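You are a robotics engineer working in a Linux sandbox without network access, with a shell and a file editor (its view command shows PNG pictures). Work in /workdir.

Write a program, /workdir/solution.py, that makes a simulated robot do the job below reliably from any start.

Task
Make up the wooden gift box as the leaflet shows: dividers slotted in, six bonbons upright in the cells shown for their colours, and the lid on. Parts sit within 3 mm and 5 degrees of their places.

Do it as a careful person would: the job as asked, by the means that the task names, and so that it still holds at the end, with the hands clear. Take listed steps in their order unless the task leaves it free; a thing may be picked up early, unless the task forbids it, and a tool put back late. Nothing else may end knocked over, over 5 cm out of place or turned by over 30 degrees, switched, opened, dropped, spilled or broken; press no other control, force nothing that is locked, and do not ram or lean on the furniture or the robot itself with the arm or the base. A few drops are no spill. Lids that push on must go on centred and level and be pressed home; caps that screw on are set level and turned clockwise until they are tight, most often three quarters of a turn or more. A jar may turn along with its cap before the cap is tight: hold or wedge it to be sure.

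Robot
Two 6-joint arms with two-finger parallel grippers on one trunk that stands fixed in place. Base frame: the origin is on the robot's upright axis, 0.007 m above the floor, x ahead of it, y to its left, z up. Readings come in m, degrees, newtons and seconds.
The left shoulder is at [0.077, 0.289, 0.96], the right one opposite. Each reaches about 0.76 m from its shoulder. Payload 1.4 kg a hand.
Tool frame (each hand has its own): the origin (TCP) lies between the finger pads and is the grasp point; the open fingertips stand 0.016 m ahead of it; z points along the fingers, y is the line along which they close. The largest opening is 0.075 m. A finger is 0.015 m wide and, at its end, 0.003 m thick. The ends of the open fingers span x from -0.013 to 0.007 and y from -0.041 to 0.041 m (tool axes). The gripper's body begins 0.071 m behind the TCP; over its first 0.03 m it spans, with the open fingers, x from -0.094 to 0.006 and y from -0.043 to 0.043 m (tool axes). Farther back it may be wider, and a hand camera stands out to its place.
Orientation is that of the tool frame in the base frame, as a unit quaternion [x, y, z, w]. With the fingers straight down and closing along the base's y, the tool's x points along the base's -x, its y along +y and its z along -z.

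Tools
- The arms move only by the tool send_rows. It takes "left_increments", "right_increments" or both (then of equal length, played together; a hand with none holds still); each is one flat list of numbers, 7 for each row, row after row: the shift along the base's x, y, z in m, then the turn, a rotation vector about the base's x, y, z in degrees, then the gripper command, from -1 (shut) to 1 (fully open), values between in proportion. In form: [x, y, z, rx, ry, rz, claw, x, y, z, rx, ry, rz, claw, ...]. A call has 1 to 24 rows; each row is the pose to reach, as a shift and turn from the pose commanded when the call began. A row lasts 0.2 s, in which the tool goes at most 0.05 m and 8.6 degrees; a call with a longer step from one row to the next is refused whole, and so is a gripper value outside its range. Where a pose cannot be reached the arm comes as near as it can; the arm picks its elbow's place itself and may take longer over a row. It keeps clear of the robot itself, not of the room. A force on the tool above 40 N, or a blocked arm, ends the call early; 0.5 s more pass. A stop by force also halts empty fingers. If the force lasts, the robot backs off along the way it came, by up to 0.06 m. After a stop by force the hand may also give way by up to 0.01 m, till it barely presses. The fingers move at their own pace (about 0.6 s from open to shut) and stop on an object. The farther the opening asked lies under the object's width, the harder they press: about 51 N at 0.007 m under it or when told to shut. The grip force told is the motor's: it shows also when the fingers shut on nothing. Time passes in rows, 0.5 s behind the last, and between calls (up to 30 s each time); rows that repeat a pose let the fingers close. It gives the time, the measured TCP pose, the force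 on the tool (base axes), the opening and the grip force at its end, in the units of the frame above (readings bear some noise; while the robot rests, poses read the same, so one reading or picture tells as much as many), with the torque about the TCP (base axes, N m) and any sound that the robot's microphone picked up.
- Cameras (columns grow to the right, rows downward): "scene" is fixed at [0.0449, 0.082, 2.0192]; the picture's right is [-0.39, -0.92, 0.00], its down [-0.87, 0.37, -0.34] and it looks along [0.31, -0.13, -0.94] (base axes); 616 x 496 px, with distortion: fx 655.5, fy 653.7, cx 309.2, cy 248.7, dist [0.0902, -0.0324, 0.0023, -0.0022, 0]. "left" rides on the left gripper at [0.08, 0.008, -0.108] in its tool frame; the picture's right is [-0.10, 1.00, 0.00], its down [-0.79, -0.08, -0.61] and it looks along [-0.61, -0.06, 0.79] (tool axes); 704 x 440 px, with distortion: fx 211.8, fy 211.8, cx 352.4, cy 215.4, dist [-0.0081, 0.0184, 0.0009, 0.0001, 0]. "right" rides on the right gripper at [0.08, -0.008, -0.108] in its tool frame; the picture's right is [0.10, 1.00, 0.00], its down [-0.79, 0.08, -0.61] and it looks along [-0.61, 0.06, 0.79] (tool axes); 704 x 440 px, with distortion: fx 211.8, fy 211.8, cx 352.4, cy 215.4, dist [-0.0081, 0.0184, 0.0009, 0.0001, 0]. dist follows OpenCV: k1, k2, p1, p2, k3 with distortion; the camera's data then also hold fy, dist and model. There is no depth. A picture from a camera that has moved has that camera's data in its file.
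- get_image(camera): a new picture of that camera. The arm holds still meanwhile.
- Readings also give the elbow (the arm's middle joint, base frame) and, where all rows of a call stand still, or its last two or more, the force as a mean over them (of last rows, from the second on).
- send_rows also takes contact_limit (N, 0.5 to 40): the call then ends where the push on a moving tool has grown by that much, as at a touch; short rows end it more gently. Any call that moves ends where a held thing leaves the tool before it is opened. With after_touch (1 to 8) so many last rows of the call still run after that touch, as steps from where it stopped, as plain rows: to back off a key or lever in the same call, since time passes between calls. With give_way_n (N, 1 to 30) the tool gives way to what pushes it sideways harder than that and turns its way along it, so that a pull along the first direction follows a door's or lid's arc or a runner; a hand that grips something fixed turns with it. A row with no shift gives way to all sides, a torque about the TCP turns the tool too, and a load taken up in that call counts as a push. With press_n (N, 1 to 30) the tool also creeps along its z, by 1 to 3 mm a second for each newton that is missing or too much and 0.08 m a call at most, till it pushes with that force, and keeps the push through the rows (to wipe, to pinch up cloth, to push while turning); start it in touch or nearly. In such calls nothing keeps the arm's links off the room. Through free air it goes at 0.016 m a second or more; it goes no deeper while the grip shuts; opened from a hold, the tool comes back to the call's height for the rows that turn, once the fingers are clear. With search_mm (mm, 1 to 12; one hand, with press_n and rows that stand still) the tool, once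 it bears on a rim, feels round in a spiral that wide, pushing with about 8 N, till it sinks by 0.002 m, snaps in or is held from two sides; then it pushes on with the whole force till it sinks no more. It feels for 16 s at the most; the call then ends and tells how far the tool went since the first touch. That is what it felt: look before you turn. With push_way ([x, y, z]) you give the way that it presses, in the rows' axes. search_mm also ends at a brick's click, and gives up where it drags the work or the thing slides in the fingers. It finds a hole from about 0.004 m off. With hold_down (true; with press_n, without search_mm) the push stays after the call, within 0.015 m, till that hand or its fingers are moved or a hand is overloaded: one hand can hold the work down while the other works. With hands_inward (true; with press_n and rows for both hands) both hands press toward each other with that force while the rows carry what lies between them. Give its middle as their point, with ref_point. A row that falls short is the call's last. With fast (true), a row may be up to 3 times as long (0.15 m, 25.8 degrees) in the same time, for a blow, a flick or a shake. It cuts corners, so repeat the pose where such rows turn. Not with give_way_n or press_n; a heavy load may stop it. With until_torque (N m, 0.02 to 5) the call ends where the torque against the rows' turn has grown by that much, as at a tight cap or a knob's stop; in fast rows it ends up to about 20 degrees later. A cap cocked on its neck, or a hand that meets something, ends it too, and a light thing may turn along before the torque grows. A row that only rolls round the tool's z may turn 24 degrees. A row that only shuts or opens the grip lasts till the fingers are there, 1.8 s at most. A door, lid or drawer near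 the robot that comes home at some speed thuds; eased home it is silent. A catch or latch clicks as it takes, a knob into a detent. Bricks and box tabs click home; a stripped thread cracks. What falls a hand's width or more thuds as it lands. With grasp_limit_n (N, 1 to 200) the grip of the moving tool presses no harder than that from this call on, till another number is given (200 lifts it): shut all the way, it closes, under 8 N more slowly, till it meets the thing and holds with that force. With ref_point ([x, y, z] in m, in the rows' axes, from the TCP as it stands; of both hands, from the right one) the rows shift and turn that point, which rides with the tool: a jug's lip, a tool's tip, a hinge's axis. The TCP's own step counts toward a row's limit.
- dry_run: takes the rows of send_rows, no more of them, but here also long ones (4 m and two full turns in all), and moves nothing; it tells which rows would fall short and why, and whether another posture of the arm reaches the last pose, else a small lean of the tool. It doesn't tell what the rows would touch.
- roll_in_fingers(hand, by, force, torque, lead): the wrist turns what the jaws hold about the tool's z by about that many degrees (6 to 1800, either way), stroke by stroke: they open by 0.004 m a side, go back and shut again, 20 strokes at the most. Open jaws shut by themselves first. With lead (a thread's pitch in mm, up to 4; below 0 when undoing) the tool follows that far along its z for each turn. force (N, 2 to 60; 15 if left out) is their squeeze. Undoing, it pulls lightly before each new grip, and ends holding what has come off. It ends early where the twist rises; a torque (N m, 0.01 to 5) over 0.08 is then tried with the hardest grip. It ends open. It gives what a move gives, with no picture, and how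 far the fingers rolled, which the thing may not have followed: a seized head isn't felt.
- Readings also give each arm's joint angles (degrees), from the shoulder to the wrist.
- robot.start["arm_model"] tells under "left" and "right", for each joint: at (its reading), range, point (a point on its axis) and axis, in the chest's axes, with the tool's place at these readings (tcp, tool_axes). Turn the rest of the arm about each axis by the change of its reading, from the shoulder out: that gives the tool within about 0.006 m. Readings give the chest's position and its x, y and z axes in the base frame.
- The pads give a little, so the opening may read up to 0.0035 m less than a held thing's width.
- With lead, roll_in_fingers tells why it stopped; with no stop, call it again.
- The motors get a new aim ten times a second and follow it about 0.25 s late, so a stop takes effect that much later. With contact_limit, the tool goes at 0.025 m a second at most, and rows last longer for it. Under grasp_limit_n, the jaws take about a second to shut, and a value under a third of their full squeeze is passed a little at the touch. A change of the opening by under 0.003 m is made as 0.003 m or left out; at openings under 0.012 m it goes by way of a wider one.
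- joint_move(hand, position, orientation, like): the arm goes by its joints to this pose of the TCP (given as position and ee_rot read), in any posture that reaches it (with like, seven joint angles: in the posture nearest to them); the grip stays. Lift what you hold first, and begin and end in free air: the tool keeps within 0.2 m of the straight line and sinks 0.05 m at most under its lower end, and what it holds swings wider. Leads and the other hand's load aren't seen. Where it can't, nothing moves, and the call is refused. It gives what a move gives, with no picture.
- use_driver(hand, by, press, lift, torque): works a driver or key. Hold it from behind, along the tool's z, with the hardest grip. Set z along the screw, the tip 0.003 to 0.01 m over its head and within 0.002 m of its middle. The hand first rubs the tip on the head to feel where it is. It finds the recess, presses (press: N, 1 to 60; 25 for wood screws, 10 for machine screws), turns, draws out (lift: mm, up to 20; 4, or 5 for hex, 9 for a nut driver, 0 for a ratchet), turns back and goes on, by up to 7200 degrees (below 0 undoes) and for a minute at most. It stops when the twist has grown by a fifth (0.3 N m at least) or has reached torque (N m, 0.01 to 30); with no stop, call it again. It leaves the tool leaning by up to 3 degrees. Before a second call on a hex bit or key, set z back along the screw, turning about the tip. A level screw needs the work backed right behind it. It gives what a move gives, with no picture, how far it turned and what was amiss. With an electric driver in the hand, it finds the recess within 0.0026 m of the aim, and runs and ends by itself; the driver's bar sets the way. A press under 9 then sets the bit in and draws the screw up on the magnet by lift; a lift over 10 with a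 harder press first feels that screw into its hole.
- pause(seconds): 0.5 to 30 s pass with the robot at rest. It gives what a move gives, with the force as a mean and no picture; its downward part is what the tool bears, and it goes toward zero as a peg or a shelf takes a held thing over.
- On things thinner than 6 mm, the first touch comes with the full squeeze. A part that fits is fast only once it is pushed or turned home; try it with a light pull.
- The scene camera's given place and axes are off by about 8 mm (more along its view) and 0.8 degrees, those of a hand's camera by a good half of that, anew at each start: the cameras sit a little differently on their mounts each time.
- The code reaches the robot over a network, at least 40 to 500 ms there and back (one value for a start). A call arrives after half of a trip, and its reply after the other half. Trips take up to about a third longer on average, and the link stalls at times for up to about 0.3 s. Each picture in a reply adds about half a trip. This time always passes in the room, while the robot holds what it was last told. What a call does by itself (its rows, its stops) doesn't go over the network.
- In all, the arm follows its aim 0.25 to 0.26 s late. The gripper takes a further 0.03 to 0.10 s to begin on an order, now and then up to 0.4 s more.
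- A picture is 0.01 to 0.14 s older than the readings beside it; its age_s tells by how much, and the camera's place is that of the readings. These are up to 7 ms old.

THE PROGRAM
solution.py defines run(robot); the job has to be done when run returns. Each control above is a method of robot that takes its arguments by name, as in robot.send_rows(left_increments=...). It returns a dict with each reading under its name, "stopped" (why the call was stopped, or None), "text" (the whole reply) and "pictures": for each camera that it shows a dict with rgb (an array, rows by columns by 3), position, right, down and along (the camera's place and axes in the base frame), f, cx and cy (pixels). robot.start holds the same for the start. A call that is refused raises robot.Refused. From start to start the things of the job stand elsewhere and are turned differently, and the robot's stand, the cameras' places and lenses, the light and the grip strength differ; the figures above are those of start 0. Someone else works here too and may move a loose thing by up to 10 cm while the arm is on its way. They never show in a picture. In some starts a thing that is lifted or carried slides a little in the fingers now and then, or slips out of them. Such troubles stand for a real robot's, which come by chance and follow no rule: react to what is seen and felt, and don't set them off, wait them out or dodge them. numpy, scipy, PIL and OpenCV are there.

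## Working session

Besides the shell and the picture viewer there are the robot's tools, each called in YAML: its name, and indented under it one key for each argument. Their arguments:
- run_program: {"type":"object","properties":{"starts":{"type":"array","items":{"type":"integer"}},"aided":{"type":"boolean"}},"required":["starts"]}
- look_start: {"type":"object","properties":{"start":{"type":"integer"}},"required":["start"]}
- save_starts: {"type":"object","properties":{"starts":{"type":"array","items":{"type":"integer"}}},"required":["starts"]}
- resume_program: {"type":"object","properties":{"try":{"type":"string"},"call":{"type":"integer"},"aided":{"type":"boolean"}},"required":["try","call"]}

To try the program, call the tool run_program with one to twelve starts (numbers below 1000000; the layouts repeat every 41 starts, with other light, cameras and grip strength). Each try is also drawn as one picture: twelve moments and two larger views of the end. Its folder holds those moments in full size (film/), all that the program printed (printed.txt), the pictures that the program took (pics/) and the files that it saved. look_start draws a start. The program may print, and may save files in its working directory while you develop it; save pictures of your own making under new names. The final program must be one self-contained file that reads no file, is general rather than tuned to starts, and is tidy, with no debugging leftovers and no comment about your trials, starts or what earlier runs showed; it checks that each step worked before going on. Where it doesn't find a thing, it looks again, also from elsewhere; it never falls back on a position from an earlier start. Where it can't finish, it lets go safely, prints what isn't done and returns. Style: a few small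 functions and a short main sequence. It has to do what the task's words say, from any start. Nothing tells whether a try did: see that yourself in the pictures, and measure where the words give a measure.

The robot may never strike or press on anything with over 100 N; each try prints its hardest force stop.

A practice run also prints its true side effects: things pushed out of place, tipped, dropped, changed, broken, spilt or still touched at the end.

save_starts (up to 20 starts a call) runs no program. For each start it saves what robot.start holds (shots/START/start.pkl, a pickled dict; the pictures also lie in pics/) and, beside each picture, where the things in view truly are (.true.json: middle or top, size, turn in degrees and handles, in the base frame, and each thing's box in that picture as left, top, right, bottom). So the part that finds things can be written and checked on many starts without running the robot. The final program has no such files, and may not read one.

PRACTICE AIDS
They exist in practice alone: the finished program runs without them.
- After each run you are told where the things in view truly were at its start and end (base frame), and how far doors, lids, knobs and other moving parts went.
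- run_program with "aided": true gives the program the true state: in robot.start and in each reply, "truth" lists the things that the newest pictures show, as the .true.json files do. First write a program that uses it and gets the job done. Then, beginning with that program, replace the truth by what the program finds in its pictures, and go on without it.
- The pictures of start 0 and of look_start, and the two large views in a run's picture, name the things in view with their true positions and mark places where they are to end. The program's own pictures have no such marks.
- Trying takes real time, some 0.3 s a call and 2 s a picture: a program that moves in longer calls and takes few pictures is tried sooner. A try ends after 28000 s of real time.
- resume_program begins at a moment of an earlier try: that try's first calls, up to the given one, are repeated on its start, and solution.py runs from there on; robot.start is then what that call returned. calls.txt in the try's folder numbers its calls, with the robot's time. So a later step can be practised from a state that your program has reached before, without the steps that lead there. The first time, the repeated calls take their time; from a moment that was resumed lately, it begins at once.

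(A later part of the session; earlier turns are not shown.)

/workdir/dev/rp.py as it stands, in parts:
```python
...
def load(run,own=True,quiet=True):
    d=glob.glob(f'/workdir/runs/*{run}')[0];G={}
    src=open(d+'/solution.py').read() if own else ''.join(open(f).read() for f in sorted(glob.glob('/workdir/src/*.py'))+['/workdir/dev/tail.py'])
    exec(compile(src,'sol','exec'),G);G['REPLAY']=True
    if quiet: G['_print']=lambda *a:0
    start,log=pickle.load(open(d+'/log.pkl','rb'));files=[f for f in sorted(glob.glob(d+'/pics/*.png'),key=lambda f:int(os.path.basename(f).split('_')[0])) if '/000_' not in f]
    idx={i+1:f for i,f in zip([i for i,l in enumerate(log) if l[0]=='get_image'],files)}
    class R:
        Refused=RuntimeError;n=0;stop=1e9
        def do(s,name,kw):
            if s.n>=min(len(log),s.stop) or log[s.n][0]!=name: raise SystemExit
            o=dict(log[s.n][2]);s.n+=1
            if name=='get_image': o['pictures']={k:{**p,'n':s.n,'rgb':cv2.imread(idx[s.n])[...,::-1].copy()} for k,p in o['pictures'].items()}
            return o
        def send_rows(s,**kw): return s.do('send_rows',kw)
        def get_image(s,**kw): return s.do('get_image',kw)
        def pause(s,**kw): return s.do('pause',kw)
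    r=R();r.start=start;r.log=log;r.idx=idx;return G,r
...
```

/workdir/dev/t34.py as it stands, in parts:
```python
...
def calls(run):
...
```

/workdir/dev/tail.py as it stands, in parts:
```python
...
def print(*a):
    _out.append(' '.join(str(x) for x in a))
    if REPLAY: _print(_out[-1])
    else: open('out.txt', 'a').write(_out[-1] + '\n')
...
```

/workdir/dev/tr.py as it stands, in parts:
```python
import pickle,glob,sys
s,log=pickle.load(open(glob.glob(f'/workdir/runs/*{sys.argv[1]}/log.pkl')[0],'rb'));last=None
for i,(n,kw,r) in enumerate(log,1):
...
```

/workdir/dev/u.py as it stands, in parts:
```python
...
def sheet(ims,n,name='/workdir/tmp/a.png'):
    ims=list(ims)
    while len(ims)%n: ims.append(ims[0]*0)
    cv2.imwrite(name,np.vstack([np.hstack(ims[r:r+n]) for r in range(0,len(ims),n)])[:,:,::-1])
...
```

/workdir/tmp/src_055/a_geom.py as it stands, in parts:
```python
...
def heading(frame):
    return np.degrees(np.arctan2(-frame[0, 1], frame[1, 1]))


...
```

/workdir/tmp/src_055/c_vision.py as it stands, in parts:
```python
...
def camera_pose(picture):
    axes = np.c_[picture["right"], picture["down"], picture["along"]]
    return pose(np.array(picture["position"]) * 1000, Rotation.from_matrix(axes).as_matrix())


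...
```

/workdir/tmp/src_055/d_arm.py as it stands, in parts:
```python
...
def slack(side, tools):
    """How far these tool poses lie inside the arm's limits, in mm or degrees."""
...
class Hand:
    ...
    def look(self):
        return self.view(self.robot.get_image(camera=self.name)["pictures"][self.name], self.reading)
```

run_program:
  starts: [280,284]
  aided: true

```text
start 280: the program ran to its end; ended at 1027 s after 445 calls; force stops 0; side effects: none; picture: runs/056_start280/film.png
truly, at the start (base frame, m): wooden gift box middle [0.471, 0.181, 0.765], turned 121.0 degrees; long divider middle [0.334, 0.417, 0.766], turned 36.0 degrees; short divider middle [0.357, 0.385, 0.766], turned 36.0 degrees; short divider middle [0.38, 0.352, 0.766], turned 36.0 degrees; brown bonbon middle [0.361, 0.01, 0.762], turned 91.0 degrees; purple bonbon middle [0.419, 0.01, 0.762], turned 91.0 degrees; green bonbon middle [0.419, -0.048, 0.762], turned 91.0 degrees; orange bonbon middle [0.477, 0.011, 0.762], turned 91.0 degrees; pink bonbon middle [0.477, -0.047, 0.762], turned 91.0 degrees; white bonbon middle [0.535, -0.046, 0.762], turned 91.0 degrees; gift box lid middle [0.495, 0.461, 0.759], turned -67.0 degrees; slat rack middle [0.357, 0.385, 0.754], turned -54.0 degrees; yellow bonbon middle [0.361, -0.048, 0.762], turned 91.0 degrees
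truly, at the end (base frame, m): wooden gift box middle [0.458, 0.184, 0.765], turned 122.0 degrees; gift box lid middle [0.457, 0.184, 0.793], turned -58.0 degrees; slat rack middle [0.357, 0.386, 0.754], turned -54.0 degrees; yellow bonbon middle [0.361, -0.048, 0.762], turned 91.0 degrees; gift box leaflet middle [0.729, 0.297, 0.878], turned -88.0 degrees
 pink bonbon 0.5, orange bonbon 0.5, white bonbon 0.9, purple bonbon 0.2, lid 0.4
END calls 445 pics 157 t 1027.1 cpu 80

start 284: the program ran to its end; ended at 1233 s after 546 calls; force stops 0; side effects: none; picture: runs/056_start284/film.png
truly, at the start (base frame, m): wooden gift box middle [0.509, 0.053, 0.755], turned -160.0 degrees; long divider middle [0.349, 0.197, 0.756], turned 1.0 degrees; short divider middle [0.35, 0.157, 0.756], turned 1.0 degrees; short divider middle [0.351, 0.117, 0.756], turned 1.0 degrees; brown bonbon middle [0.322, -0.172, 0.752], turned 96.0 degrees; purple bonbon middle [0.379, -0.165, 0.752], turned 96.0 degrees; green bonbon middle [0.386, -0.223, 0.752], turned 96.0 degrees; orange bonbon middle [0.437, -0.159, 0.752], turned 96.0 degrees; pink bonbon middle [0.443, -0.217, 0.752], turned 96.0 degrees; white bonbon middle [0.501, -0.21, 0.752], turned 96.0 degrees; gift box lid middle [0.528, 0.221, 0.75], turned -102.0 degrees; slat rack middle [0.35, 0.157, 0.744], turned -89.0 degrees; yellow bonbon middle [0.328, -0.23, 0.752], turned 96.0 degrees; blue bonbon middle [0.495, -0.152, 0.752], turned 96.0 degrees; bonbon dish middle [0.411, -0.191, 0.739], turned -84.0 degrees
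truly, at the end (base frame, m): wooden gift box middle [0.493, 0.061, 0.755], turned -160.0 degrees; gift box lid middle [0.493, 0.06, 0.783], turned -160.0 degrees; yellow bonbon middle [0.328, -0.23, 0.752], turned 96.0 degrees; bonbon dish middle [0.411, -0.191, 0.739], turned -84.0 degrees; slat rack middle [0.351, 0.157, 0.744], turned -89.0 degrees; blue bonbon middle [0.495, -0.153, 0.752], turned 96.0 degrees; price rail middle [0.636, 0.526, 0.761], turned 2.0 degrees; cross brace middle [0.635, 0.572, 0.767], turned 2.0 degrees; header sign middle [0.634, 0.618, 0.78], turned 2.0 degrees; board rack middle [0.634, 0.618, 0.747], turned -88.0 degrees
pink bonbon 0.2, orange bonbon 1.7, white bonbon 0.2, purple bonbon 0.9, lid 1.1
END calls 546 pics 191 t 1233.1 cpu 100
```

View /workdir/tmp/a.png

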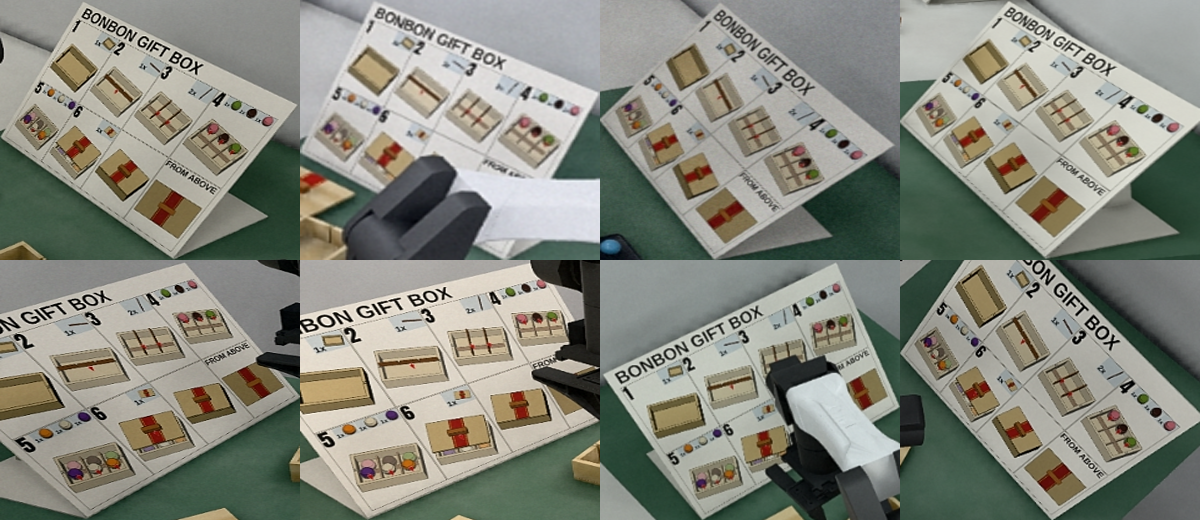

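```bash
cd /workdir; dev/r 056 | cut -c1-400; cat > dev/pj.py <<'EOF'
"""poses of the pictures of a clean run: pj.py RUN a b [show indices]"""
from u import *
d=glob.glob('/workdir/runs/*'+sys.argv[1])[0];F=sorted(glob.glob(d+'/pics/*.png'),key=lambda f:int(os.path.basename(f).split('_')[0]))[3:]
N=[l.split()[:2] for l in open(d+'/calls.txt') if 'get_image' in l];a,b=int(sys.argv[2]),int(sys.argv[3]);ims=[]
for f,(n,t) in zip(F,N):
    if a<=int(n)<=b:
        j=json.load(open(f[:-4]+'.json'));s=1 if 'left' in f else -1
        M=camera_pose(dict(position=[.08,.008*s,-.108],right=[-.1*s,1,0],down=[-.79,-.08*s,-.61],along=[-.61,-.06*s,.79]));T=camera_pose(j)@inv(M)
        print(n,'lr'[s<0],T[:3,3].round().astype(int),'y%.0f t%.0f sl%.0f'%(heading(T),np.degrees(np.arccos(-T[2,2])),slack(s,T)),end='; ')
    if n in sys.argv[4:]:
        im=cv2.resize(cv2.imread(f)[20:270,202:502],None,fx=1.4,fy=1.4,interpolation=cv2.INTER_CUBIC);cv2.putText(im,n,(3,16),0,.55,(0,255,255),2);ims.append(im[...,::-1])
if ims: sheet(ims,3)
EOF
cd dev; python3 pj.py 055_start284 22 45; echo; echo; python3 pj.py 055_start284 128 180; echo; echo;  python3 pj.py 055_start280 175 275
```

```text
056_start280 ..br176 4.2/5.0; ....or282 2.9/3.0; .............li443 0.4/0.9
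056_start284 !long has slid in fingers#39; !long has slid in fingers#64; !long has slid in fingers#83; gr215 2.4/3.2; ..br283 4.5/4.6; br310 2.8/2.2; ..............li544 1.1/0.9
22 r [ 291 -131  934] y-4 t0 sl19; 26 l [346 195 791] y2 t19 sl44; 29 l [347 196 769] y3 t19 sl44; 33 l [506  50 817] y22 t20 sl32; 35 l [506  51 815] y22 t19 sl30; 37 l [506  52 807] y22 t23 sl38; 39 l [502  50 797] y21 t23 sl40; 42 l [495  47 788] y21 t23 sl43; 43 l [495  47 788] y21 t23 sl43; 45 l [496  47 763] y21 t19 sl41; 

133 r [520  98 822] y20 t30 sl-0; 135 r [520 103 829] y21 t31 sl-3; 137 r [521 103 826] y21 t31 sl-4; 139 r [521 103 832] y21 t31 sl-3; 141 r [521 102 825] y21 t31 sl-3; 143 r [521 102 829] y21 t31 sl-3; 145 r [522 102 831] y21 t31 sl-4; 147 r [521 101 829] y21 t31 sl-3; 154 l [517  22 811] y21 t25 sl21; 157 l [507  14 779] y21 t24 sl29; 159 l [505  12 779] y21 t24 sl27; 164 l [416  66 792] y-116 t25 sl25; 168 l [415  66 819] y-117 t25 sl25; 

176 l [439 170 778] y31 t16 sl59; 183 l [435 170 825] y31 t16 sl50; 185 l [434 167 829] y31 t16 sl49; 187 l [436 167 800] y31 t16 sl54; 189 l [437 168 780] y31 t16 sl58; 191 l [436 168 780] y31 t16 sl58; 195 l [433 169 822] y31 t16 sl51; 197 l [483 199 824] y31 t4 sl30; 199 l [492 220 823] y46 t4 sl30; 201 l [482 215 821] y76 t3 sl31; 204 l [471 159 820] y-58 t3 sl28; 208 l [455 203 811] y27 t20 sl58; 211 l [456 206 792] y28 t21 sl63; 213 l [455 207 791] y28 t21 sl63; 215 l [456 207 777] y28 t21 sl65; 219 l [453 207 822] y31 t21 sl56; 221 l [454 207 826] y31 t20 sl55; 223 l [456 205 823] y31 t28 sl64; 226 l [450 203 802] y31 t21 sl61; 228 l [449 207 797] y33 t20 sl61; 230 l [450 205 798] y33 t20 sl60; 232 l [450 205 780] y33 t20 sl64; 234 l [451 206 775] y33 t20 sl65; 239 l [466 157 821] y-57 t4 sl29; 242 l [480 228 822] y62 t3 sl33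; 244 l [478 216 823] y77 t3 sl30; 247 l [467 156 820] y-57 t3 sl29; 249 l [455 181 819] y-28 t3 sl30; 251 l [479 198 823] y32 t3 sl29; 254 l [474 -52 809] y0 t19 sl27; 257 l [473 -53 783] y0 t19 sl30; 268 l [460 135 825] y-58 t20 sl40; 270 l [459 134 830] y-58 t20 sl40; 272 l [460 131 802] y-58 t20 sl44; 274 l [460 131 782] y-58 t20 sl47; 
```

```bash
cd /workdir/dev; python3 t123.py 056 | tail -5; sed -n '/PICK.*brown/,/SEAT.*brown/p' ../runs/056_start280/out.txt | head -14 | cut -c1-125;  sed -n '/PICK.*brown/,/SEAT.*brown/p' ../runs/056_start284/out.txt | head -13 | cut -c1-125; python3 pj.py 055_start280 275 310 257 274 292 294 296 298
```

```text
056_280 170 br l t15 y34 r0 [ 0.1 -0.1  3.2] [5.  0.3 0.5] [5.  0.3] sl -2.1 w 25.4 4.2
056_280 276 or l t15 y-56 r8 [-0.1  0.4  3.5] [ 3.  -0.1  0.5] [ 3.  -0.1] sl 3.4 w 28.2 2.9
056_284 206 gr r t30 y17 r8 [-0.2  0.5  2. ] [-2.7  0.2  2.5] [-3.1 -0.7] sl 0.3 w 28.6 2.4
056_284 276 br l t20 y-73 r0 [-0.6  0.2  2.4] [-1.9 -0.1  3.5] [-4.4 -1.3] sl 1.1 w 27.9 4.5
056_284 304 br l t15 y-73 r0 [ 0.5 -0.4  2. ] [ 0.9 -1.1  2.5] [ 2.2 -0.4] sl 0.1 w 27.5 2.8
 PICK #147 brown bonbon left at [359.4  20.  731.6] tilt 15 yaw 3 to yaw 34 roll 0
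  #150 brown bonbon [ 7.  -1.5 17.9  0.1  0.2 -0.7] q 0.97 F [ 0 -1  1] z 10.8
  #153 brown bonbon [ 0.7 -0.1  0.4 -0.   0.5 -0.1] q 0.84 F [-1  0  0] z 10.9
  #160 [ 0.1 -2.1 46.8 -0.   0.3 -0.5] T[ 4.7 -1.9 41.5] 0 q 0.98 0.44 slid [-1.7 -0.5 -0.2] F0 w25.3
  #162 [-1.1  0.2 49.4  0.   0.4 -0.4] T[ 3.6 -0.  43.5] 0 q 0.98 0.42 slid [-1.7 -0.5 -0.2] F1 w25.3
  #164 [ 1.8 -1.1 21.2  0.   0.1 -0.3] T[ 6.7 -0.7 17.5] 0 q 0.97 0.68 slid [-1.8 -2.1 -0.2] F0 w25.3
  #166 [ 1.4 -0.7  3.7  0.   0.1 -0.2] T[ 6.7 -0.7  0.5] 0 q 0.97 0.93 slid [-1.8 -2.1 -0.2] F4 w25.3
  #168 [ 0.8  0.   3.6 -0.   0.  -0.3] T[ 5.8 -0.2  0.5] 0 q 0.97 1.00 slid [-1.8 -2.1 -0.2] F4 w25.4
  #170 [ 0.1 -0.1  3.2 -0.   0.  -0.4] T[5.  0.3 0.5] 0 q 0.94 1.00 slid [-1.8 -2.1 -0.2] F6 w25.4
  #176 box [  0.9 -21.1  47.9  10.9  11.  -89.5] q 0.96 F [-1  0  0] z -2.0
 SEAT #176 brown bonbon 4.2 [4.6 0.4] T[5.  0.3 0.5] 0 0.83
 PICK #176 brown bonbon left at [434.8 188.3 731.7] tilt 15 yaw 34 to yaw 34 roll 0
  #179 brown bonbon [ 0.3 -1.5 33.9  0.   0.9 -0.4] q 0.00 F [0 0 1] z 4.7
  #182 brown bonbon [ 0.2 -0.8 13.3  0.3  0.4 -0.2] q 0.00 F [-1  0  1] z 5.1
 PICK #258 brown bonbon left at [ 309.7 -185.7  726. ] tilt 20 yaw -31 to yaw -73 roll 0
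  #262 brown bonbon [ 1.5  2.9 26.1 -0.2 -0.2 -0.8] q 0.89 F [ 0 -1  0] z 4.8
  #265 brown bonbon [ 1.3  0.5  0.3 -0.2 -0.4  0.1] q 0.83 F [-1  1  1] z 5.9
  #270 [-0.4  1.3 50.1  0.5 -0.2  0.3] T[-2.5  1.2 51.5] 0 q 0.98 0.65 slid [-1.9  1.1  0.6] F1 w27.9
  #272 [-0.6  0.3 49.1  0.  -0.1  0.2] T[-2.8  0.2 50.5] 0 q 0.98 0.73 slid [-1.9  1.1  0.6] F0 w27.9
  #274 [ 0.1  1.1 22.2  0.  -0.1  0.3] T[-1.6  0.9 23.5] 0 q 0.98 0.74 slid [-1.9  1.1  0.6] F1 w27.9
  #276 [-0.6  0.2  2.4 -0.  -0.1  0.2] T[-1.9 -0.1  3.5] 0 q 0.95 0.00 slid [-1.9  1.1  0.6] F0 w27.9
  #283 box [ -32.5  -20.9   48.7   20.3   11.8 -118.1] q 1.00 F [ 0  0 -1] z -0.5
 SEAT #283 brown bonbon 4.5 [-4.5 -0.3] T[-4.4 -1.3  0.5] 0 0.84
 PICK #283 brown bonbon left at [478.7  68.3 727.6] tilt 15 yaw -73 to yaw -73 roll 0
  #286 brown bonbon [ 1.9 -1.8 39.3  0.4 -0.  -0.5] q 0.00 F [1 0 0] z 3.1
  #289 brown bonbon [-0.5  0.8 14.  -0.1 -0.3 -0.1] q 0.00 F [-1  2  0] z 3.2
  #291 brown bonbon [-0.4  0.7 -0.2 -0.2 -0.3 -0.1] q 0.00 F [0 1 0] z 3.2
278 l [459 132 823] y-58 t20 sl40; 281 l [473 180 821] y77 t3 sl25; 285 l [464 129 817] y-57 t20 sl42; 288 l [464 126 794] y-58 t20 sl45; 290 l [463 128 793] y-58 t20 sl45; 292 l [464 129 792] y-58 t20 sl45; 294 l [464 128 782] y-58 t20 sl47; 298 l [462 128 815] y-58 t20 sl42; 301 l [465 127 793] y-58 t20 sl45; 303 l [463 128 792] y-58 t20 sl45; 305 l [464 127 782] y-58 t20 sl47; 309 l [462 128 813] y-58 t20 sl42; 
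```

```bash
cd /workdir && wc -l src/*.py && cat src/e_things.py
```

```text
   99 src/a_geom.py
  206 src/b_shapes.py
  267 src/c_vision.py
  208 src/d_arm.py
  100 src/e_things.py
  191 src/f_bench.py
  550 src/g_steps.py
   45 src/h_main.py
 1666 total
# ------------------------------------------------------------------------------------ things

Hold = namedtuple("Hold", "spot tool width least cost")
Plan = namedtuple("Plan", "hand facing hold way")


class Thing:
    """A thing of the job: where it was last seen, how to hold it, and its seat in the box."""

    def __init__(self, name, shape, holds=(), seat=np.eye(4), insert=None, check=None, tipped=None):
        self.name, self.shape, self.holds, self.seat = name, shape, holds, seat
        self.insert, self.check = insert, check
        self.tipped = tipped                        # a bonbon as it is when it has tipped over
        self.kind = name.split()[-1]
        self.soft, self.round = self.kind == "bonbon", isinstance(shape, Dome)
        self.home, self.offset = None, np.eye(4)    # what it stands in, and its pose there
        self.lost, self.done, self.plan, self.error = True, False, None, None

    @property
    def pose(self):
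        return self.home.pose @ self.offset if self.home else self.offset

    def place(self, frame, home=None):
        self.home, self.offset, self.lost = home, inv(home.pose) @ frame if home else frame, False

    def lose(self, near):
        self.home, self.offset, self.lost = None, near, True


def holds(place, yaw, width, best_tilt, tilts, cost=0, roll=0, least=None):
    tips = pose(place) @ turn(z=yaw)
    return [Hold(tips @ shift(z=4), tips @ turn(x=roll) @ hand_pose(0, 0, 0, 0, tilt), width,
                 least or 0.9 * width - 1.9, cost + ((tilt - best_tilt) / 10) ** 2) for tilt in tilts]


def strain(hand, tools):
    """A cost that grows as these poses, and the way down to them, near the arm's limits."""
    room = np.minimum(slack(hand.side, tools), slack(hand.side, shift(z=45) @ tools))
    return np.where(room > 0, np.maximum(1 - room / 20, 0) ** 2 * 2, np.inf)


def crowding(frame, hold):
    """A cost for fingers in a bonbon's cell: beside a wall they can open only if they lean off it."""
    cell, tool = (frame[:2, 3] / (CELL_X, CELL_Y)).round(), frame @ hold.tool
    backward, sideways, _ = cell @ tool[:2, :3].round()
    off_middle = abs((frame[:2, 3] - cell * (CELL_X, CELL_Y)) @ tool[:2, 1])
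    roll = np.sign(tool[2, 1].round(1))
    if off_middle > 1 or sideways and roll != sideways or backward > 0 and lean(tool @ DOWN) > 27:
        return np.inf
    return 2 + 4 * abs(tool[0, 1]) if sideways else abs(roll)


def hindrance(bench, bonbon, tools):
    """A cost for what stands in the way of the open fingers, or of the camera's sight of the bonbon."""
    others = np.vstack([moved(other.pose, other.shape.points) for other in bench.things
                        if other is not bonbon and not other.lost])
    others = others[norm(others - bonbon.pose[:3, 3], axis=1) < 30 + others[:, 2] - bench.table]
    gaps = others[:, None, None] - moved(tools, along(finger_edges(44) + [((0, 0, TIP), (30, 0, -30))], 6)[0])
    return ((norm(gaps[..., :2], axis=-1) < 5) & (gaps[..., 2] > -3)).any(0).sum(-1)


def plans(bench, thing, seats):
    """All ways to take the thing to these seats, each with its costs."""
    def turns(step):
        return [turn(z=angle) for angle in range(0, 360, max(step, thing.shape.symmetry))]

    facings, frames = turns(90 if thing.home else 15), thing.pose
    if thing.home is bench.box and thing in bench.parts:    # it goes along with the box
        frames = (seats @ inv(thing.seat) @ thing.offset)[..., None, :, :]
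    in_hand = [(hand, hand.hold) for hand in bench.hands if hand.held is thing]
    for hand, hold in in_hand or product([hand for hand in bench.hands if not hand.held], thing.holds):
        tools = thing.pose @ facings @ hold.tool
        costs = strain(hand, frames @ facings @ hold.tool) + [hold.cost + abs(heading(t)) / 200 for t in tools]
        if thing.soft and thing.home:
            costs += [crowding(frame, hold) for frame in thing.offset @ facings]
        elif thing.soft:
            costs += hindrance(bench, thing, tools)
        for way in turns(90):
            cost = (0 if in_hand else costs.min(-1)) + (crowding(thing.seat @ way, hold) if thing.soft else 0)
            if np.min(cost) < np.inf:
                tools = seats @ way @ hold.tool
                yield (cost + strain(hand, tools) - slack(hand.side, tools) / 500,
                       Plan(hand, facings[costs.argmin() % len(facings)], hold, way))


def best_plan(bench, thing, seat):
    cost, plan = min(plans(bench, thing, seat), key=itemgetter(0), default=(np.inf, None))
    if cost == np.inf:
        raise Impossible(f"no hand can take the {thing.name} to its place")
    return plan


def least_costs(bench, thing, seats):
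    return np.min([np.full(len(seats), 100.0)] + [cost for cost, _ in plans(bench, thing, seats)], 0)


def is_feasible(bench, part):
    return least_costs(bench, part, np.array([bench.box.pose @ part.seat]))[0] < 100
```

```bash
cd /workdir && cat src/g_steps.py
```

```text
# ---------------------------------------------------------------------------------- handling

# How near to its aim a part must be steered, along and about its axes.
ROUGHLY = (2.5, 2.5, 3, 3, 3, 3)
CLOSELY = (1.5, 1.3, 1.5, 2, 2, 1.5)
EXACTLY = (0.9, 0.9, 1.8, 2, 1.5, 0.8)

# How far a thing may be found to have shifted and turned in the fingers.
PLAY = {"box": (0.15, 0.2, 1, 0.5, 2, 0.5), "divider": (1.5, 0.2, 0.01, 0.5, 0.01, 0.5),
        "lid": (0.15, 0.2, 1, 0.5, 2, 0.5), "bonbon": (0.15, 0.2, 1, 0.01, 0.01, 0.01)}


def check_grasp(hand, view):
    """See that the thing is still in the fingers, and note if it has slid in them."""
    thing, before = hand.held, hand.tool @ hand.grasp
    if not hand.is_gripping():
        raise Trouble(f"the {thing.name} is not in the hand")
    with suppress(Trouble):
        frame, quality = fit(view, thing.shape, before, PLAY[thing.kind], pivot=hand.hold.spot)
        points, pixels, _ = view.project(thing.shape, frame)
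        if quality > 0.55 and norm(view.pixels(before, points) - pixels, axis=1).max() > 1:
            hand.grasp = inv(hand.tool) @ frame
    if thing.kind == "divider" and abs((inv(before) @ hand.tool @ hand.grasp)[0, 3]) > 1.2:
        raise Trouble(f"the {thing.name} has slid in the fingers")


def observe(bench, hand, goal):
    """Look at the goal, and at what the hand brings to the box."""
    view, before = hand.look(), goal.pose
    if not bench.find(bench.unobstructed(view, hand), goal) or norm(offsets_of(inv(before) @ goal.pose)) > 25:
        raise Trouble(f"the {goal.name} is not where it was")
    if hand.held and goal is bench.box:
        check_grasp(hand, bench.inside(view, hand.held, hand.tool @ hand.grasp))
    return view


def steer(bench, hand, goal, offset, tolerance):
    """Bring what the hand holds, or is about to hold, to this offset from the goal."""
    for lenience in (1, 1, 1.2, 1.4, 1.7, 2, 2):
        before = goal.pose
        hand.settle(before @ offset @ inv(hand.grasp))
        ray = unit(observe(bench, hand, goal).eye(goal.pose))
        if goal.soft and not goal.home:     # only its width tells how far off it is: pool the looks
            change = (inv(before) @ goal.pose)[:3, 3]
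            goal.place(before @ pose(change - ray * dot(ray, change) / 2))
        error = offsets_of(inv(goal.pose @ offset) @ hand.tool @ hand.grasp)
        if (abs(error) / tolerance).max() < lenience:
            return
        if error[2] > 5.5:
            break
    raise Trouble(f"the hand does not come into line with the {goal.name}")


def lead(bench, hand, *offsets, step=5, sway=0):
    """Take the held part through these offsets from the box."""
    hand.glide(*[bench.box.pose @ offset @ inv(hand.grasp) for offset in offsets], step=step, sway=sway)


def sink(bench, hand, *offsets, **manner):
    """Lead the held part down through these offsets; tells how far above the last one it stays."""
    lead(bench, hand, *offsets, **manner)
    observe(bench, hand, bench.box)
    height = (inv(bench.box.pose) @ hand.tool @ hand.grasp)[2, 3]
    if height > max(offsets[-1][2, 3] + 4, hand.held.seat[2, 3] + 2.5):
        raise Trouble(f"the {hand.held.name} is caught")
    return height - offsets[-1][2, 3]


def pick(bench, thing, plan):
    """Take hold of the thing as planned and lift it a little."""
    hand, hold, boxed = plan.hand, plan.hold, thing.home is bench.box
    hand.hold, hand.grasp = hold, inv(hold.tool)
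    above = shift(z=36 if boxed else 24) @ plan.facing @ hold.tool
    hand.spread = SNUG if boxed and thing.soft else hold.width + (8 if boxed else 16)
    hand.grip(hand.spread)
    bench.go(hand, thing.pose @ above)
    observe(bench, hand, thing)
    hand.glide(thing.pose @ above)
    steer(bench, hand, thing, shift(z=14 * boxed) @ plan.facing, EXACTLY if boxed else CLOSELY)
    if boxed:
        hand.glide(thing.pose @ plan.facing @ hold.tool, step=3)
        observe(bench, hand, thing)
        if (inv(thing.pose) @ hand.tool @ hand.grasp)[2, 3] > 3.5:
            raise Trouble(f"the fingers do not get down to the {thing.name}")
    if thing.soft:
        hand.pinch()
    else:
        hand.grip(0)
    if not hand.is_gripping():
        hand.grip(hand.spread, GENTLY)
        if thing.soft:
            thing.lose(thing.pose)
        raise Trouble(f"the fingers have missed the {thing.name}")
    error = offsets_of(inv(hand.tool @ hand.grasp @ hold.spot) @ thing.pose @ plan.facing @ hold.spot)
    hand.grasp = hand.grasp @ hold.spot @ displaced(error * [1, 0, 1, 0, 1, 0]) @ inv(hold.spot)
    hand.held, hand.taken_at = thing, hand.tool
    thing.place(thing.pose)
    bench.shape_rack()
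    hand.glide(shift(z=16) @ hand.tool, step=6)


def let_go(hand):
    hand.grip(hand.spread, GENTLY if hand.held.soft else 200)
    hand.held = None
    hand.glide(shift(z=45) @ hand.tool)


def comes_free(bench, hand):
    """Draw the hand up out of the box, and go down again if the box has come along."""
    low = hand.tool
    hand.glide(shift(z=45) @ low)
    if bench.find(bench.unobstructed(hand.look(), hand), bench.box):
        return True
    hand.glide(low, step=5)
    return False


def slanted(seat, corner, inward, height, rise=0):
    """A pose over the seat in which one corner hangs lower than the next ones, by this rise."""
    sides = np.sign([*corner, 0])
    x, y = (np.degrees(rise / 2 / reach) if reach else 0 for reach in corner)
    return seat @ pose(height * UP - inward * sides) @ turn(-y, x, about=(*corner, 0))


def square_up(bench, hand):
    """Stand the held divider on top of the rack, which straightens it, and see how it is held."""
    rack, shape, spot = bench.rack, hand.held.shape, hand.hold.spot
    locate(bench, rack)
    stand = max((shift(-26, 0, RACK_TOP) @ turn(z=angle) @ shift(x=-spot[0, 3]) for angle in (90, -90)),
                key=lambda stand: slack(hand.side, rack.pose @ stand @ hand.hold.tool))
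    hand.grasp = inv(hand.hold.tool)
    bench.go(hand, rack.pose @ shift(z=45) @ stand @ hand.hold.tool, height=125)
    observe(bench, hand, rack)
    steer(bench, hand, rack, shift(z=35) @ stand, ROUGHLY)
    hand.glide(rack.pose @ stand @ hand.hold.tool, step=4)
    hand.press(16)
    observe(bench, hand, rack)
    frame = levelled(inv(rack.pose) @ hand.tool @ inv(hand.hold.tool))
    frame = rack.pose @ shift(z=RACK_TOP - frame[2, 3]) @ frame
    view, slips = hand.look(), np.arange(-15, 15, 0.5)
    wood = sample(view.colour("slat"), view.pixels(frame, grid(slips + shape.blocks[0, 0, 0], [0], [0])))
    frame = frame @ shift(x=slips[np.cumsum(wood).argmin()])
    hand.grasp = inv(hand.tool) @ fit(view, shape, frame, (2, 0.3, 0.1, 0.5, 0.1, 0.5), (3, 2, 1.5))[0]


def notch_shift(view, frame):
    """How far from its place the long divider's near notch is seen, as a dark line across it."""
    shifts = np.arange(-8, 4.1, 0.25)
    light = sample(view.tones[..., 0], view.pixels(frame, grid(shifts - CELL_X / 2, [0], [SLAT - 1.2])))
    return shifts[np.argmin(light - blurred(light, 10).ravel())]


def insert_long(bench, hand, seat):
    """Dip one end into its groove and draw it to the groove's back, so that the other end fits."""
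    at = partial(slanted, shift(z=RIM - FLOOR) @ seat, (-LONG, 0))
    steer(bench, hand, bench.box, at(1.4, 4, 10), EXACTLY)
    sink(bench, hand, at(1.4, -3.5, 10), at(-3, -4, 10), step=1, sway=1)
    if all(sink(bench, hand, at(-2, -6, 10), at(-6, -14, 10), step=0.7, sway=1.2) > 1.3 for _ in range(3)):
        raise Trouble("the long divider rests on the rim")
    if abs(notch_shift(hand.look(), hand.tool @ hand.grasp)) > 2.2:
        raise Trouble("the long divider has turned in the fingers")
    sink(bench, hand, at(0, -17), shift(z=-2.5) @ seat, step=2.5)
    let_go(hand)


def insert_short(bench, hand, seat):
    """Slip the divider between the walls end first, then set its notch over the long one's."""
    at = partial(slanted, shift(z=RIM - FLOOR) @ seat, (-SHORT, 0))
    steer(bench, hand, bench.box, at(5, 5, 12), ROUGHLY)
    sink(bench, hand, at(5, -6, 12), at(-3, -6, 12), at(-7, -6, 6), at(-7, -8), step=3)
    steer(bench, hand, bench.box, shift(z=SLAT + 4) @ seat, (2, 0.9, 2.5, 2, 2, 1))
    sink(bench, hand, shift(z=6) @ seat, step=1.2, sway=1.2)
    sink(bench, hand, shift(z=-2.5) @ seat, step=3)
    let_go(hand)


def insert_bonbon(bench, hand, seat):
    """Lower the bonbon into the middle of its cell."""
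    bonbon = hand.held
    steer(bench, hand, bench.box, shift(z=22) @ seat, (2.5, 1.3, 3, 3, 3, 3))
    steer(bench, hand, bench.box, shift(z=2.4) @ seat, (0.7, 0.6, 1.2, 3, 3, 3))
    bench.mishaps += hand.squeeze > FIRMLY
    hand.release()
    if not comes_free(bench, hand):
        hand.close_on(bonbon)
        hand.held = bonbon
        raise Trouble("the box has come up with the fingers")


def insert_lid(bench, hand, seat):
    """Dip one corner of the lid's plug into the box, draw it into the corner, and press it home."""
    at = partial(slanted, shift(z=PLUG) @ seat, (-64, -43))
    steer(bench, hand, bench.box, at(3.5, 4, 9), CLOSELY)
    lead(bench, hand, at(3.5, -4, 9), at(-2, -4.5, 9), at(-4, -6.5), step=2.5)
    hand.press(20)
    let_go(hand)


# ------------------------------------------------------------------------------- making room

def free_places(bench, *movable, size=(72, 50)):
    """Places for a thing of this half size once these things are moved, and how tight each one is."""
    spots = patches(bench.table)

    def cells(frames, points):
        return (moved(frames, points) - spots[0, 0])[..., 1::-1] / PATCH

    for thing in movable:
        bench.bare |= (abs(moved(inv(thing.pose), spots)[..., :2]) < (82, 60)).all(-1) & (bench.top > 0)
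    free = np.uint8(bench.bare)
    for thing in bench.things:
        if (thing.home or thing) not in movable and not thing.lost:
            cv2.fillConvexPoly(free, cv2.convexHull(np.int32(cells(thing.pose, thing.shape.points).round())), 0)
    room = PATCH * cv2.distanceTransform(free, cv2.DIST_L2, 5)
    middles = spots[::2, ::2][room[::2, ::2] > size[1] + 5]
    places = np.concatenate([pose(middles) @ turn(z=angle) for angle in range(0, 360, 15)])
    gaps = sample(room, cells(places, dots(ring(*size, 0)))).min(1)
    return places[gaps > 14], np.maximum(35 - gaps[gaps > 14], 0) / 4


def filling_costs(bench, places):
    return sum(least_costs(bench, part, places @ part.seat) * (0.3 if part.round else 1)
               for part in bench.parts if not part.done)


def best_place(bench, *movable):
    """The free place at which the box is filled most easily, and what that costs."""
    places, costs = free_places(bench, *movable)
    carrying = least_costs(bench, bench.box, places)
    costs += filling_costs(bench, places) + np.where(carrying < 100, 3 + carrying / 10, np.inf)
    costs += norm((places - bench.box.pose)[:, :2, 3], axis=1) / 200
    return min(zip(costs, places), key=itemgetter(0), default=(np.inf, None))


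def carry(bench, thing, place):
    """Set the box or the lid down at another place on the table."""
    locate(bench, thing)
    plan = best_plan(bench, thing, place)
    hand = plan.hand
    if not hand.held:
        pick(bench, thing, plan)
        hand.grasp = hand.grasp @ inv(plan.facing)
        hand.hold = plan.hold._replace(spot=plan.facing @ plan.hold.spot, tool=plan.facing @ plan.hold.tool)
    place = place @ best_plan(bench, thing, place).way
    bench.go(hand, shift(z=14) @ place @ inv(hand.grasp))
    check_grasp(hand, hand.look())
    hand.glide(shift(z=-1) @ place @ inv(hand.grasp), step=3)
    thing.place(place)
    let_go(hand)
    observe(bench, hand, thing)


def make_room(bench):
    """Set the box where the hands can fill it; on a crowded table the lid makes way for it."""
    box, lid = bench.box, bench.parts[-1]
    for thing in [box] + bench.parts:
        locate(bench, thing)
    staying = filling_costs(bench, np.array([box.pose]))[0]
    moving, place = best_place(bench, box)
    swapping, lid_place = best_place(bench, box, lid)
    if swapping + 10 < min(staying, moving):
        places, costs = free_places(bench, lid)
        costs += least_costs(bench, lid, places) + 100 * (norm((places - lid_place)[:, :2, 3], axis=1) < 185)
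        if costs.min(initial=100) < 100:
            persist(carry, bench, lid, places[costs.argmin()])
            moving, place = best_place(bench, box)
    if moving < staying:
        persist(carry, bench, box, place)


# ------------------------------------------------------------------------------------ checks

def cameras_over(bench, spot, hand=None):
    """Bring a hand's camera over the spot from several sides, as nearly from above as the arms allow."""
    tilts, yaws = grid(range(0, 41, 5), range(0, 360, 15)).T
    tools = np.array([spot @ turn(z=yaw) @ turn(y=-tilt) for tilt, yaw in zip(tilts, yaws)])
    tools = tools @ DOWN @ shift(-50, 0, -72)
    off_picture = np.clip((inv(tools) @ bench.box.pose)[:, 0, 3], 0, 100)
    costs = tilts / 10 + off_picture / 60 + [strain(one, tools) + (one is not hand) for one in bench.hands]
    for _ in range(3 if costs.min() < np.inf else 0):
        which, best = np.unravel_index(costs.argmin(), costs.shape)
        bench.go(bench.hands[which], tools[best])
        yield bench.hands[which]
        costs[:, abs(wrapped(yaws - yaws[best])) < 40] += 5


def looks_into(bench, hand, cell):
    return (observe(bench, one, bench.box) for one in cameras_over(bench, cell, hand))


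def looks_at_lid(bench, hand, seat):
    for height in (45, 65, 85):
        bench.go(hand, shift(z=height) @ seat @ hand.hold.tool)
        yield hand.look()


def check_divider(bench, divider, view, seat):
    """How far a divider is seen to be askew; its top is lighter and redder than what lies beside it."""
    box, angles = bench.box, np.arange(-16, 16.1, 0.5)
    points = grid(np.linspace(-0.9, 0.9, 40) * divider.shape.blocks[0, 1, 0], [0, -3.2, 3.2], [SLAT])
    pixels = view.pixels(box.pose @ seat @ [turn(z=angle) for angle in angles], points)
    glow = (sample(view.tones, pixels) @ [0.5, 1, 0]).reshape(len(angles), -1, 3)
    ridge = np.clip(glow @ [1, -0.5, -0.5], -0.3, 0.3).mean(1)
    if ridge.max() < 0.04:
        return None
    divider.place(box.pose @ seat @ turn(z=angles[ridge.argmax()] / 2), box)
    return 0.6 * abs(angles[ridge.argmax()])


def note_in_cell(bench, bonbon, cell, view, frame):
    """How far from its cell's middle a bonbon is. The fingers fit in only about there, and draw it there."""
    cell = bench.box.pose @ cell
    frame = inv(cell) @ frame
    ray = view.eye(cell) - frame[:3, 3] - 15 * UP
    offset = (frame[:3, 3] - ray * frame[2, 3] / ray[2])[:2]
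    spot = np.where(np.arange(2) == abs(offset).argmax(), offset, np.clip(offset, -0.7, 0.7))
    bonbon.place(cell @ shift(*spot) @ turn(z=90 * round(heading(frame) / 90)), bench.box)
    return norm(offset)


def check_bonbon(bench, bonbon, view, seat):
    """How far from the middle of its cell a bonbon is seen to stand."""
    view = bench.inside(view, bonbon, bench.box.pose @ seat)
    guesses = bench.box.pose @ seat @ pose(grid([0, -4, 4], [0, -4, 4], [0]))
    frame, quality = best_match(view, bonbon.shape, guesses, (3, 3, 3, 0.01, 0.01, 0.01))
    if quality < 0.7 or norm((frame - guesses[0])[:2, 3]) > 15:     # a tipped one matches poorly
        return None
    return note_in_cell(bench, bonbon, seat, view, frame)


def check_lid(bench, lid, view, seat):
    """How far the lid is seen to stand proud or to slope."""
    seat = bench.box.pose @ seat
    frame, _ = best_match(view, LID, [seat], (3, 3, 3, 2, 2, 2))
    if frame is None:
        return None
    lid.place(frame)
    return max((inv(seat) @ frame)[2, 3], lean(inv(seat) @ frame))


def misfit(bench, part):
    """How far a part that has been put in is seen to be from its seat, in mm or degrees."""
    locate(bench, bench.box)
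    hand, seat = part.plan.hand, part.seat @ part.plan.way
    for view in (looks_at_lid if part.shape is LID else looks_into)(bench, hand, bench.box.pose @ seat):
        error = part.check(bench, part, view, seat)
        if error is not None:
            return error
    part.lose(bench.box.pose @ part.seat)
    return np.inf


# ---------------------------------------------------------------------------- strayed bonbons

def recognise(bonbon, view, places, least):
    """The bonbon, standing or tipped, if the view shows it this clearly near one of these places."""
    guesses = [place @ turn(z=angle) for place in places for angle in range(0, 360, 12)]
    clearness, shape, frame = match_tipped(view, bonbon.shape.ways_to_lie, guesses, 7)
    if clearness < least:
        return None
    found, bonbon.tipped.shape = bonbon.tipped if shape.tilt else bonbon, shape
    found.place(frame)
    return found


def seek_in_cell(bench, bonbon, cell, least):
    for view in looks_into(bench, None, bench.box.pose @ cell):
        view = bench.inside(aside_from(view, bench.bonbons), bonbon, bench.box.pose @ cell)
        found = recognise(bonbon, view, [bench.box.pose @ cell], least)
        if found:
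            note_in_cell(bench, found, cell, view, found.pose)
            return found
    return None


def seek(bench, bonbon, near, least):
    """The bonbon as it is seen from above at about this place, standing or tipped, if it is there."""
    near = shift(*near[:2, 3], bench.table + DISH / 2)
    for other in bench.bonbons:
        if abs((inv(bench.box.pose @ other.seat) @ near)[:2, 3]).max() < 23:
            return seek_in_cell(bench, bonbon, other.seat, least)
    around = bench.top & (norm(patches(near[2, 3]) - near[:3, 3], axis=-1) < 110)
    for hand in cameras_over(bench, near):
        view = aside_from(hand.look(), [bench.box, bench.rack, *bench.bonbons])
        places = [place for shape in bonbon.shape.ways_to_lie
                  for place in sweep(view, shape, near[2, 3], around)[:1]]
        found = places and recognise(bonbon, view, places, least)
        if found:
            return found
    return None


def likely_places(bench, bonbon, near):
    """Where a bonbon that was lost here may be: on the spot, in a free cell, or where its colour shows."""
    def distance(place):
        return norm((place - near)[:2, 3])

    yield near
    cells = [bench.box.pose @ other.seat for other in bench.bonbons if not other.done]
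    yield from sorted((cell for cell in cells if 20 < distance(cell) < 110), key=distance)
    places = pose(patches(bench.table)[bench.top > 0])
    votes = sum(np.clip(colour_score(view, bonbon.shape.spots, places) - 0.3, 0, 0.5)
                for view in looks_around(bench, near))
    for _ in range(3):
        if votes.max() > 0.7:
            yield places[votes.argmax()]
            votes[norm(places - places[votes.argmax()], axis=(1, 2)) < 30] = 0


def stand_up(bench, tipped):
    """Lay a tipped bonbon where there is room and reach, and turn it back toward its base."""
    hold, = holds((0, 0, 8), 180, 28.4, 0, [38])
    raised = grounded(turn(y=-58, about=(0, 0, 14)), tipped.shape.points) @ hold.tool
    places, costs = free_places(bench, size=(50, 15))
    places = places @ shift(x=-35)
    here = (norm((places - tipped.pose)[:, :2, 3], axis=1) < 10) & (places[:, :3, 0] @ tipped.pose[:3, 0] > 0.98)
    here &= not any(hand.held for hand in bench.hands)
    costs += np.where(here, 0, 8 + least_costs(bench, tipped, places))
    costs = costs + [strain(hand, places @ hold.tool) + strain(hand, places @ raised) for hand in bench.hands]
    if costs.min(initial=100) >= 100:
        raise Impossible("there is no room to stand up a tipped bonbon")
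    which, best = np.unravel_index(costs.argmin(), costs.shape)
    if not here[best]:
        carry(bench, tipped, places[best])
    hand = bench.hands[which]
    pick(bench, tipped, Plan(hand, np.eye(4), hold, np.eye(4)))
    hand.glide(shift(z=12) @ tipped.pose @ raised, shift(z=-1) @ tipped.pose @ raised, step=6)
    let_go(hand)


def track_down(bench, bonbon):
    """The bonbon as it is found, standing or tipped; a faint likeness will do only as a last resort."""
    bonbon.lose(bonbon.pose)
    for least in (0.83, 0.75):
        for near in likely_places(bench, bonbon, bonbon.pose):
            found = seek(bench, bonbon, near, least)
            if found:
                return found
    raise Impossible(f"the {bonbon.name} is nowhere to be seen")


def recover(bench, bonbon):
    """Find a bonbon that has got away, and see that it stands upright."""
    for _ in range(8):
        if not any(hand.held for hand in bench.hands) and track_down(bench, bonbon) is bonbon:
            return
        bonbon.home, bonbon.offset, bonbon.lost = bonbon.tipped, np.eye(4), True
        stand_up(bench, bonbon.tipped)
    raise Impossible(f"the {bonbon.name} will not stand")


# ------------------------------------------------------------------------------------- steps

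def put_in(bench, part):
    """Fetch the part, unless a hand holds it already, and set it into its seat."""
    locate(bench, bench.box)
    if part.round and part.lost:
        persist(recover, bench, part)
    if part.kind == "divider" and part.lost:
        raise Impossible(f"the {part.name} has fallen, and only an upright one can be taken")
    locate(bench, part)
    if not is_feasible(bench, part):
        make_room(bench)
    plan = best_plan(bench, part, bench.box.pose @ part.seat)
    hand, seat = plan.hand, part.seat @ plan.way
    if not hand.held:
        pick(bench, part, plan)
    elif part.kind == "divider":
        square_up(bench, hand)
    above = shift(z=RIM + 14 - seat[2, 3]) @ seat
    bench.go(hand, bench.box.pose @ above @ inv(hand.grasp))
    observe(bench, hand, bench.box)
    steer(bench, hand, bench.box, above, 4)
    part.insert(bench, hand, seat)
    part.plan = plan


def put_back(bench, hand):
    with suppress(Trouble):
        bench.go(hand, shift(z=10) @ hand.taken_at)
        hand.press(5)
        let_go(hand)


def back_off(bench):
    """Lift the hands clear of everything, and note if one has lost what it held."""
    bench.mishaps += 1
    for hand in bench.hands:
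        with suppress(Trouble):
            part, spot = hand.held, (inv(bench.box.pose) @ hand.tool @ hand.grasp)[:3, 3]
            if part in bench.parts and (abs(spot) < (72, 50, RIM)).all() and not comes_free(bench, hand):
                hand.release()
                raise Impossible(f"the {part.name} is stuck in the box")
            if hand.tool[2, 3] < bench.table + 75:
                hand.glide(shift(z=bench.table + 80 - hand.tool[2, 3]) @ hand.tool, step=6)
        if hand.held:
            hand.close_on(hand.held)
            if not hand.is_gripping():
                hand.held.lose(hand.tool @ hand.grasp)
                if hand.opening > 1:    # it hangs askew
                    put_back(bench, hand)
                hand.held = None


def persist(step, bench, *arguments):
    """Do the step, backing off and trying again when it goes wrong."""
    for _ in range(8):
        try:
            return step(bench, *arguments)
        except Trouble as trouble:
            print("Trying again:", trouble)
            back_off(bench)
    raise Impossible("a step went wrong too often")


def install(bench, part):
    """Put the part in, and again until it is seen to sit well; tells whether it had to be handled."""
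    for tries, allowed in enumerate((2.5, 2.2, 2.3, 2.5, 2.7, 2.9)):
        if tries:
            persist(put_in, bench, part)
        error = persist(misfit, bench, part) if part.plan else np.inf
        part.done = error < allowed or error < 2.7 and not is_feasible(bench, part)
        if part.done:
            part.error = error
            return tries > 0
        bench.mishaps += part.plan is not None
    raise Impossible(f"the {part.name} will not sit in its place")


def fill(bench, parts):
    """Install the parts in order; go over those put in before after any mishap, and at the end."""
    for _ in range(25):
        bench.mishaps = 0
        handled = [install(bench, part) for part in parts if not bench.mishaps]
        if not any(handled) and not bench.mishaps:
            return
    raise Impossible("the parts keep nudging each other")


def stand_clear(bench):
    """Set down what a hand may still hold where it came from, and take both hands away."""
    for hand in bench.hands:
        if hand.held:
            put_back(bench, hand)
        with suppress(Trouble):
            hand.travel(station(hand, PARKED), bench.table + 110)
```

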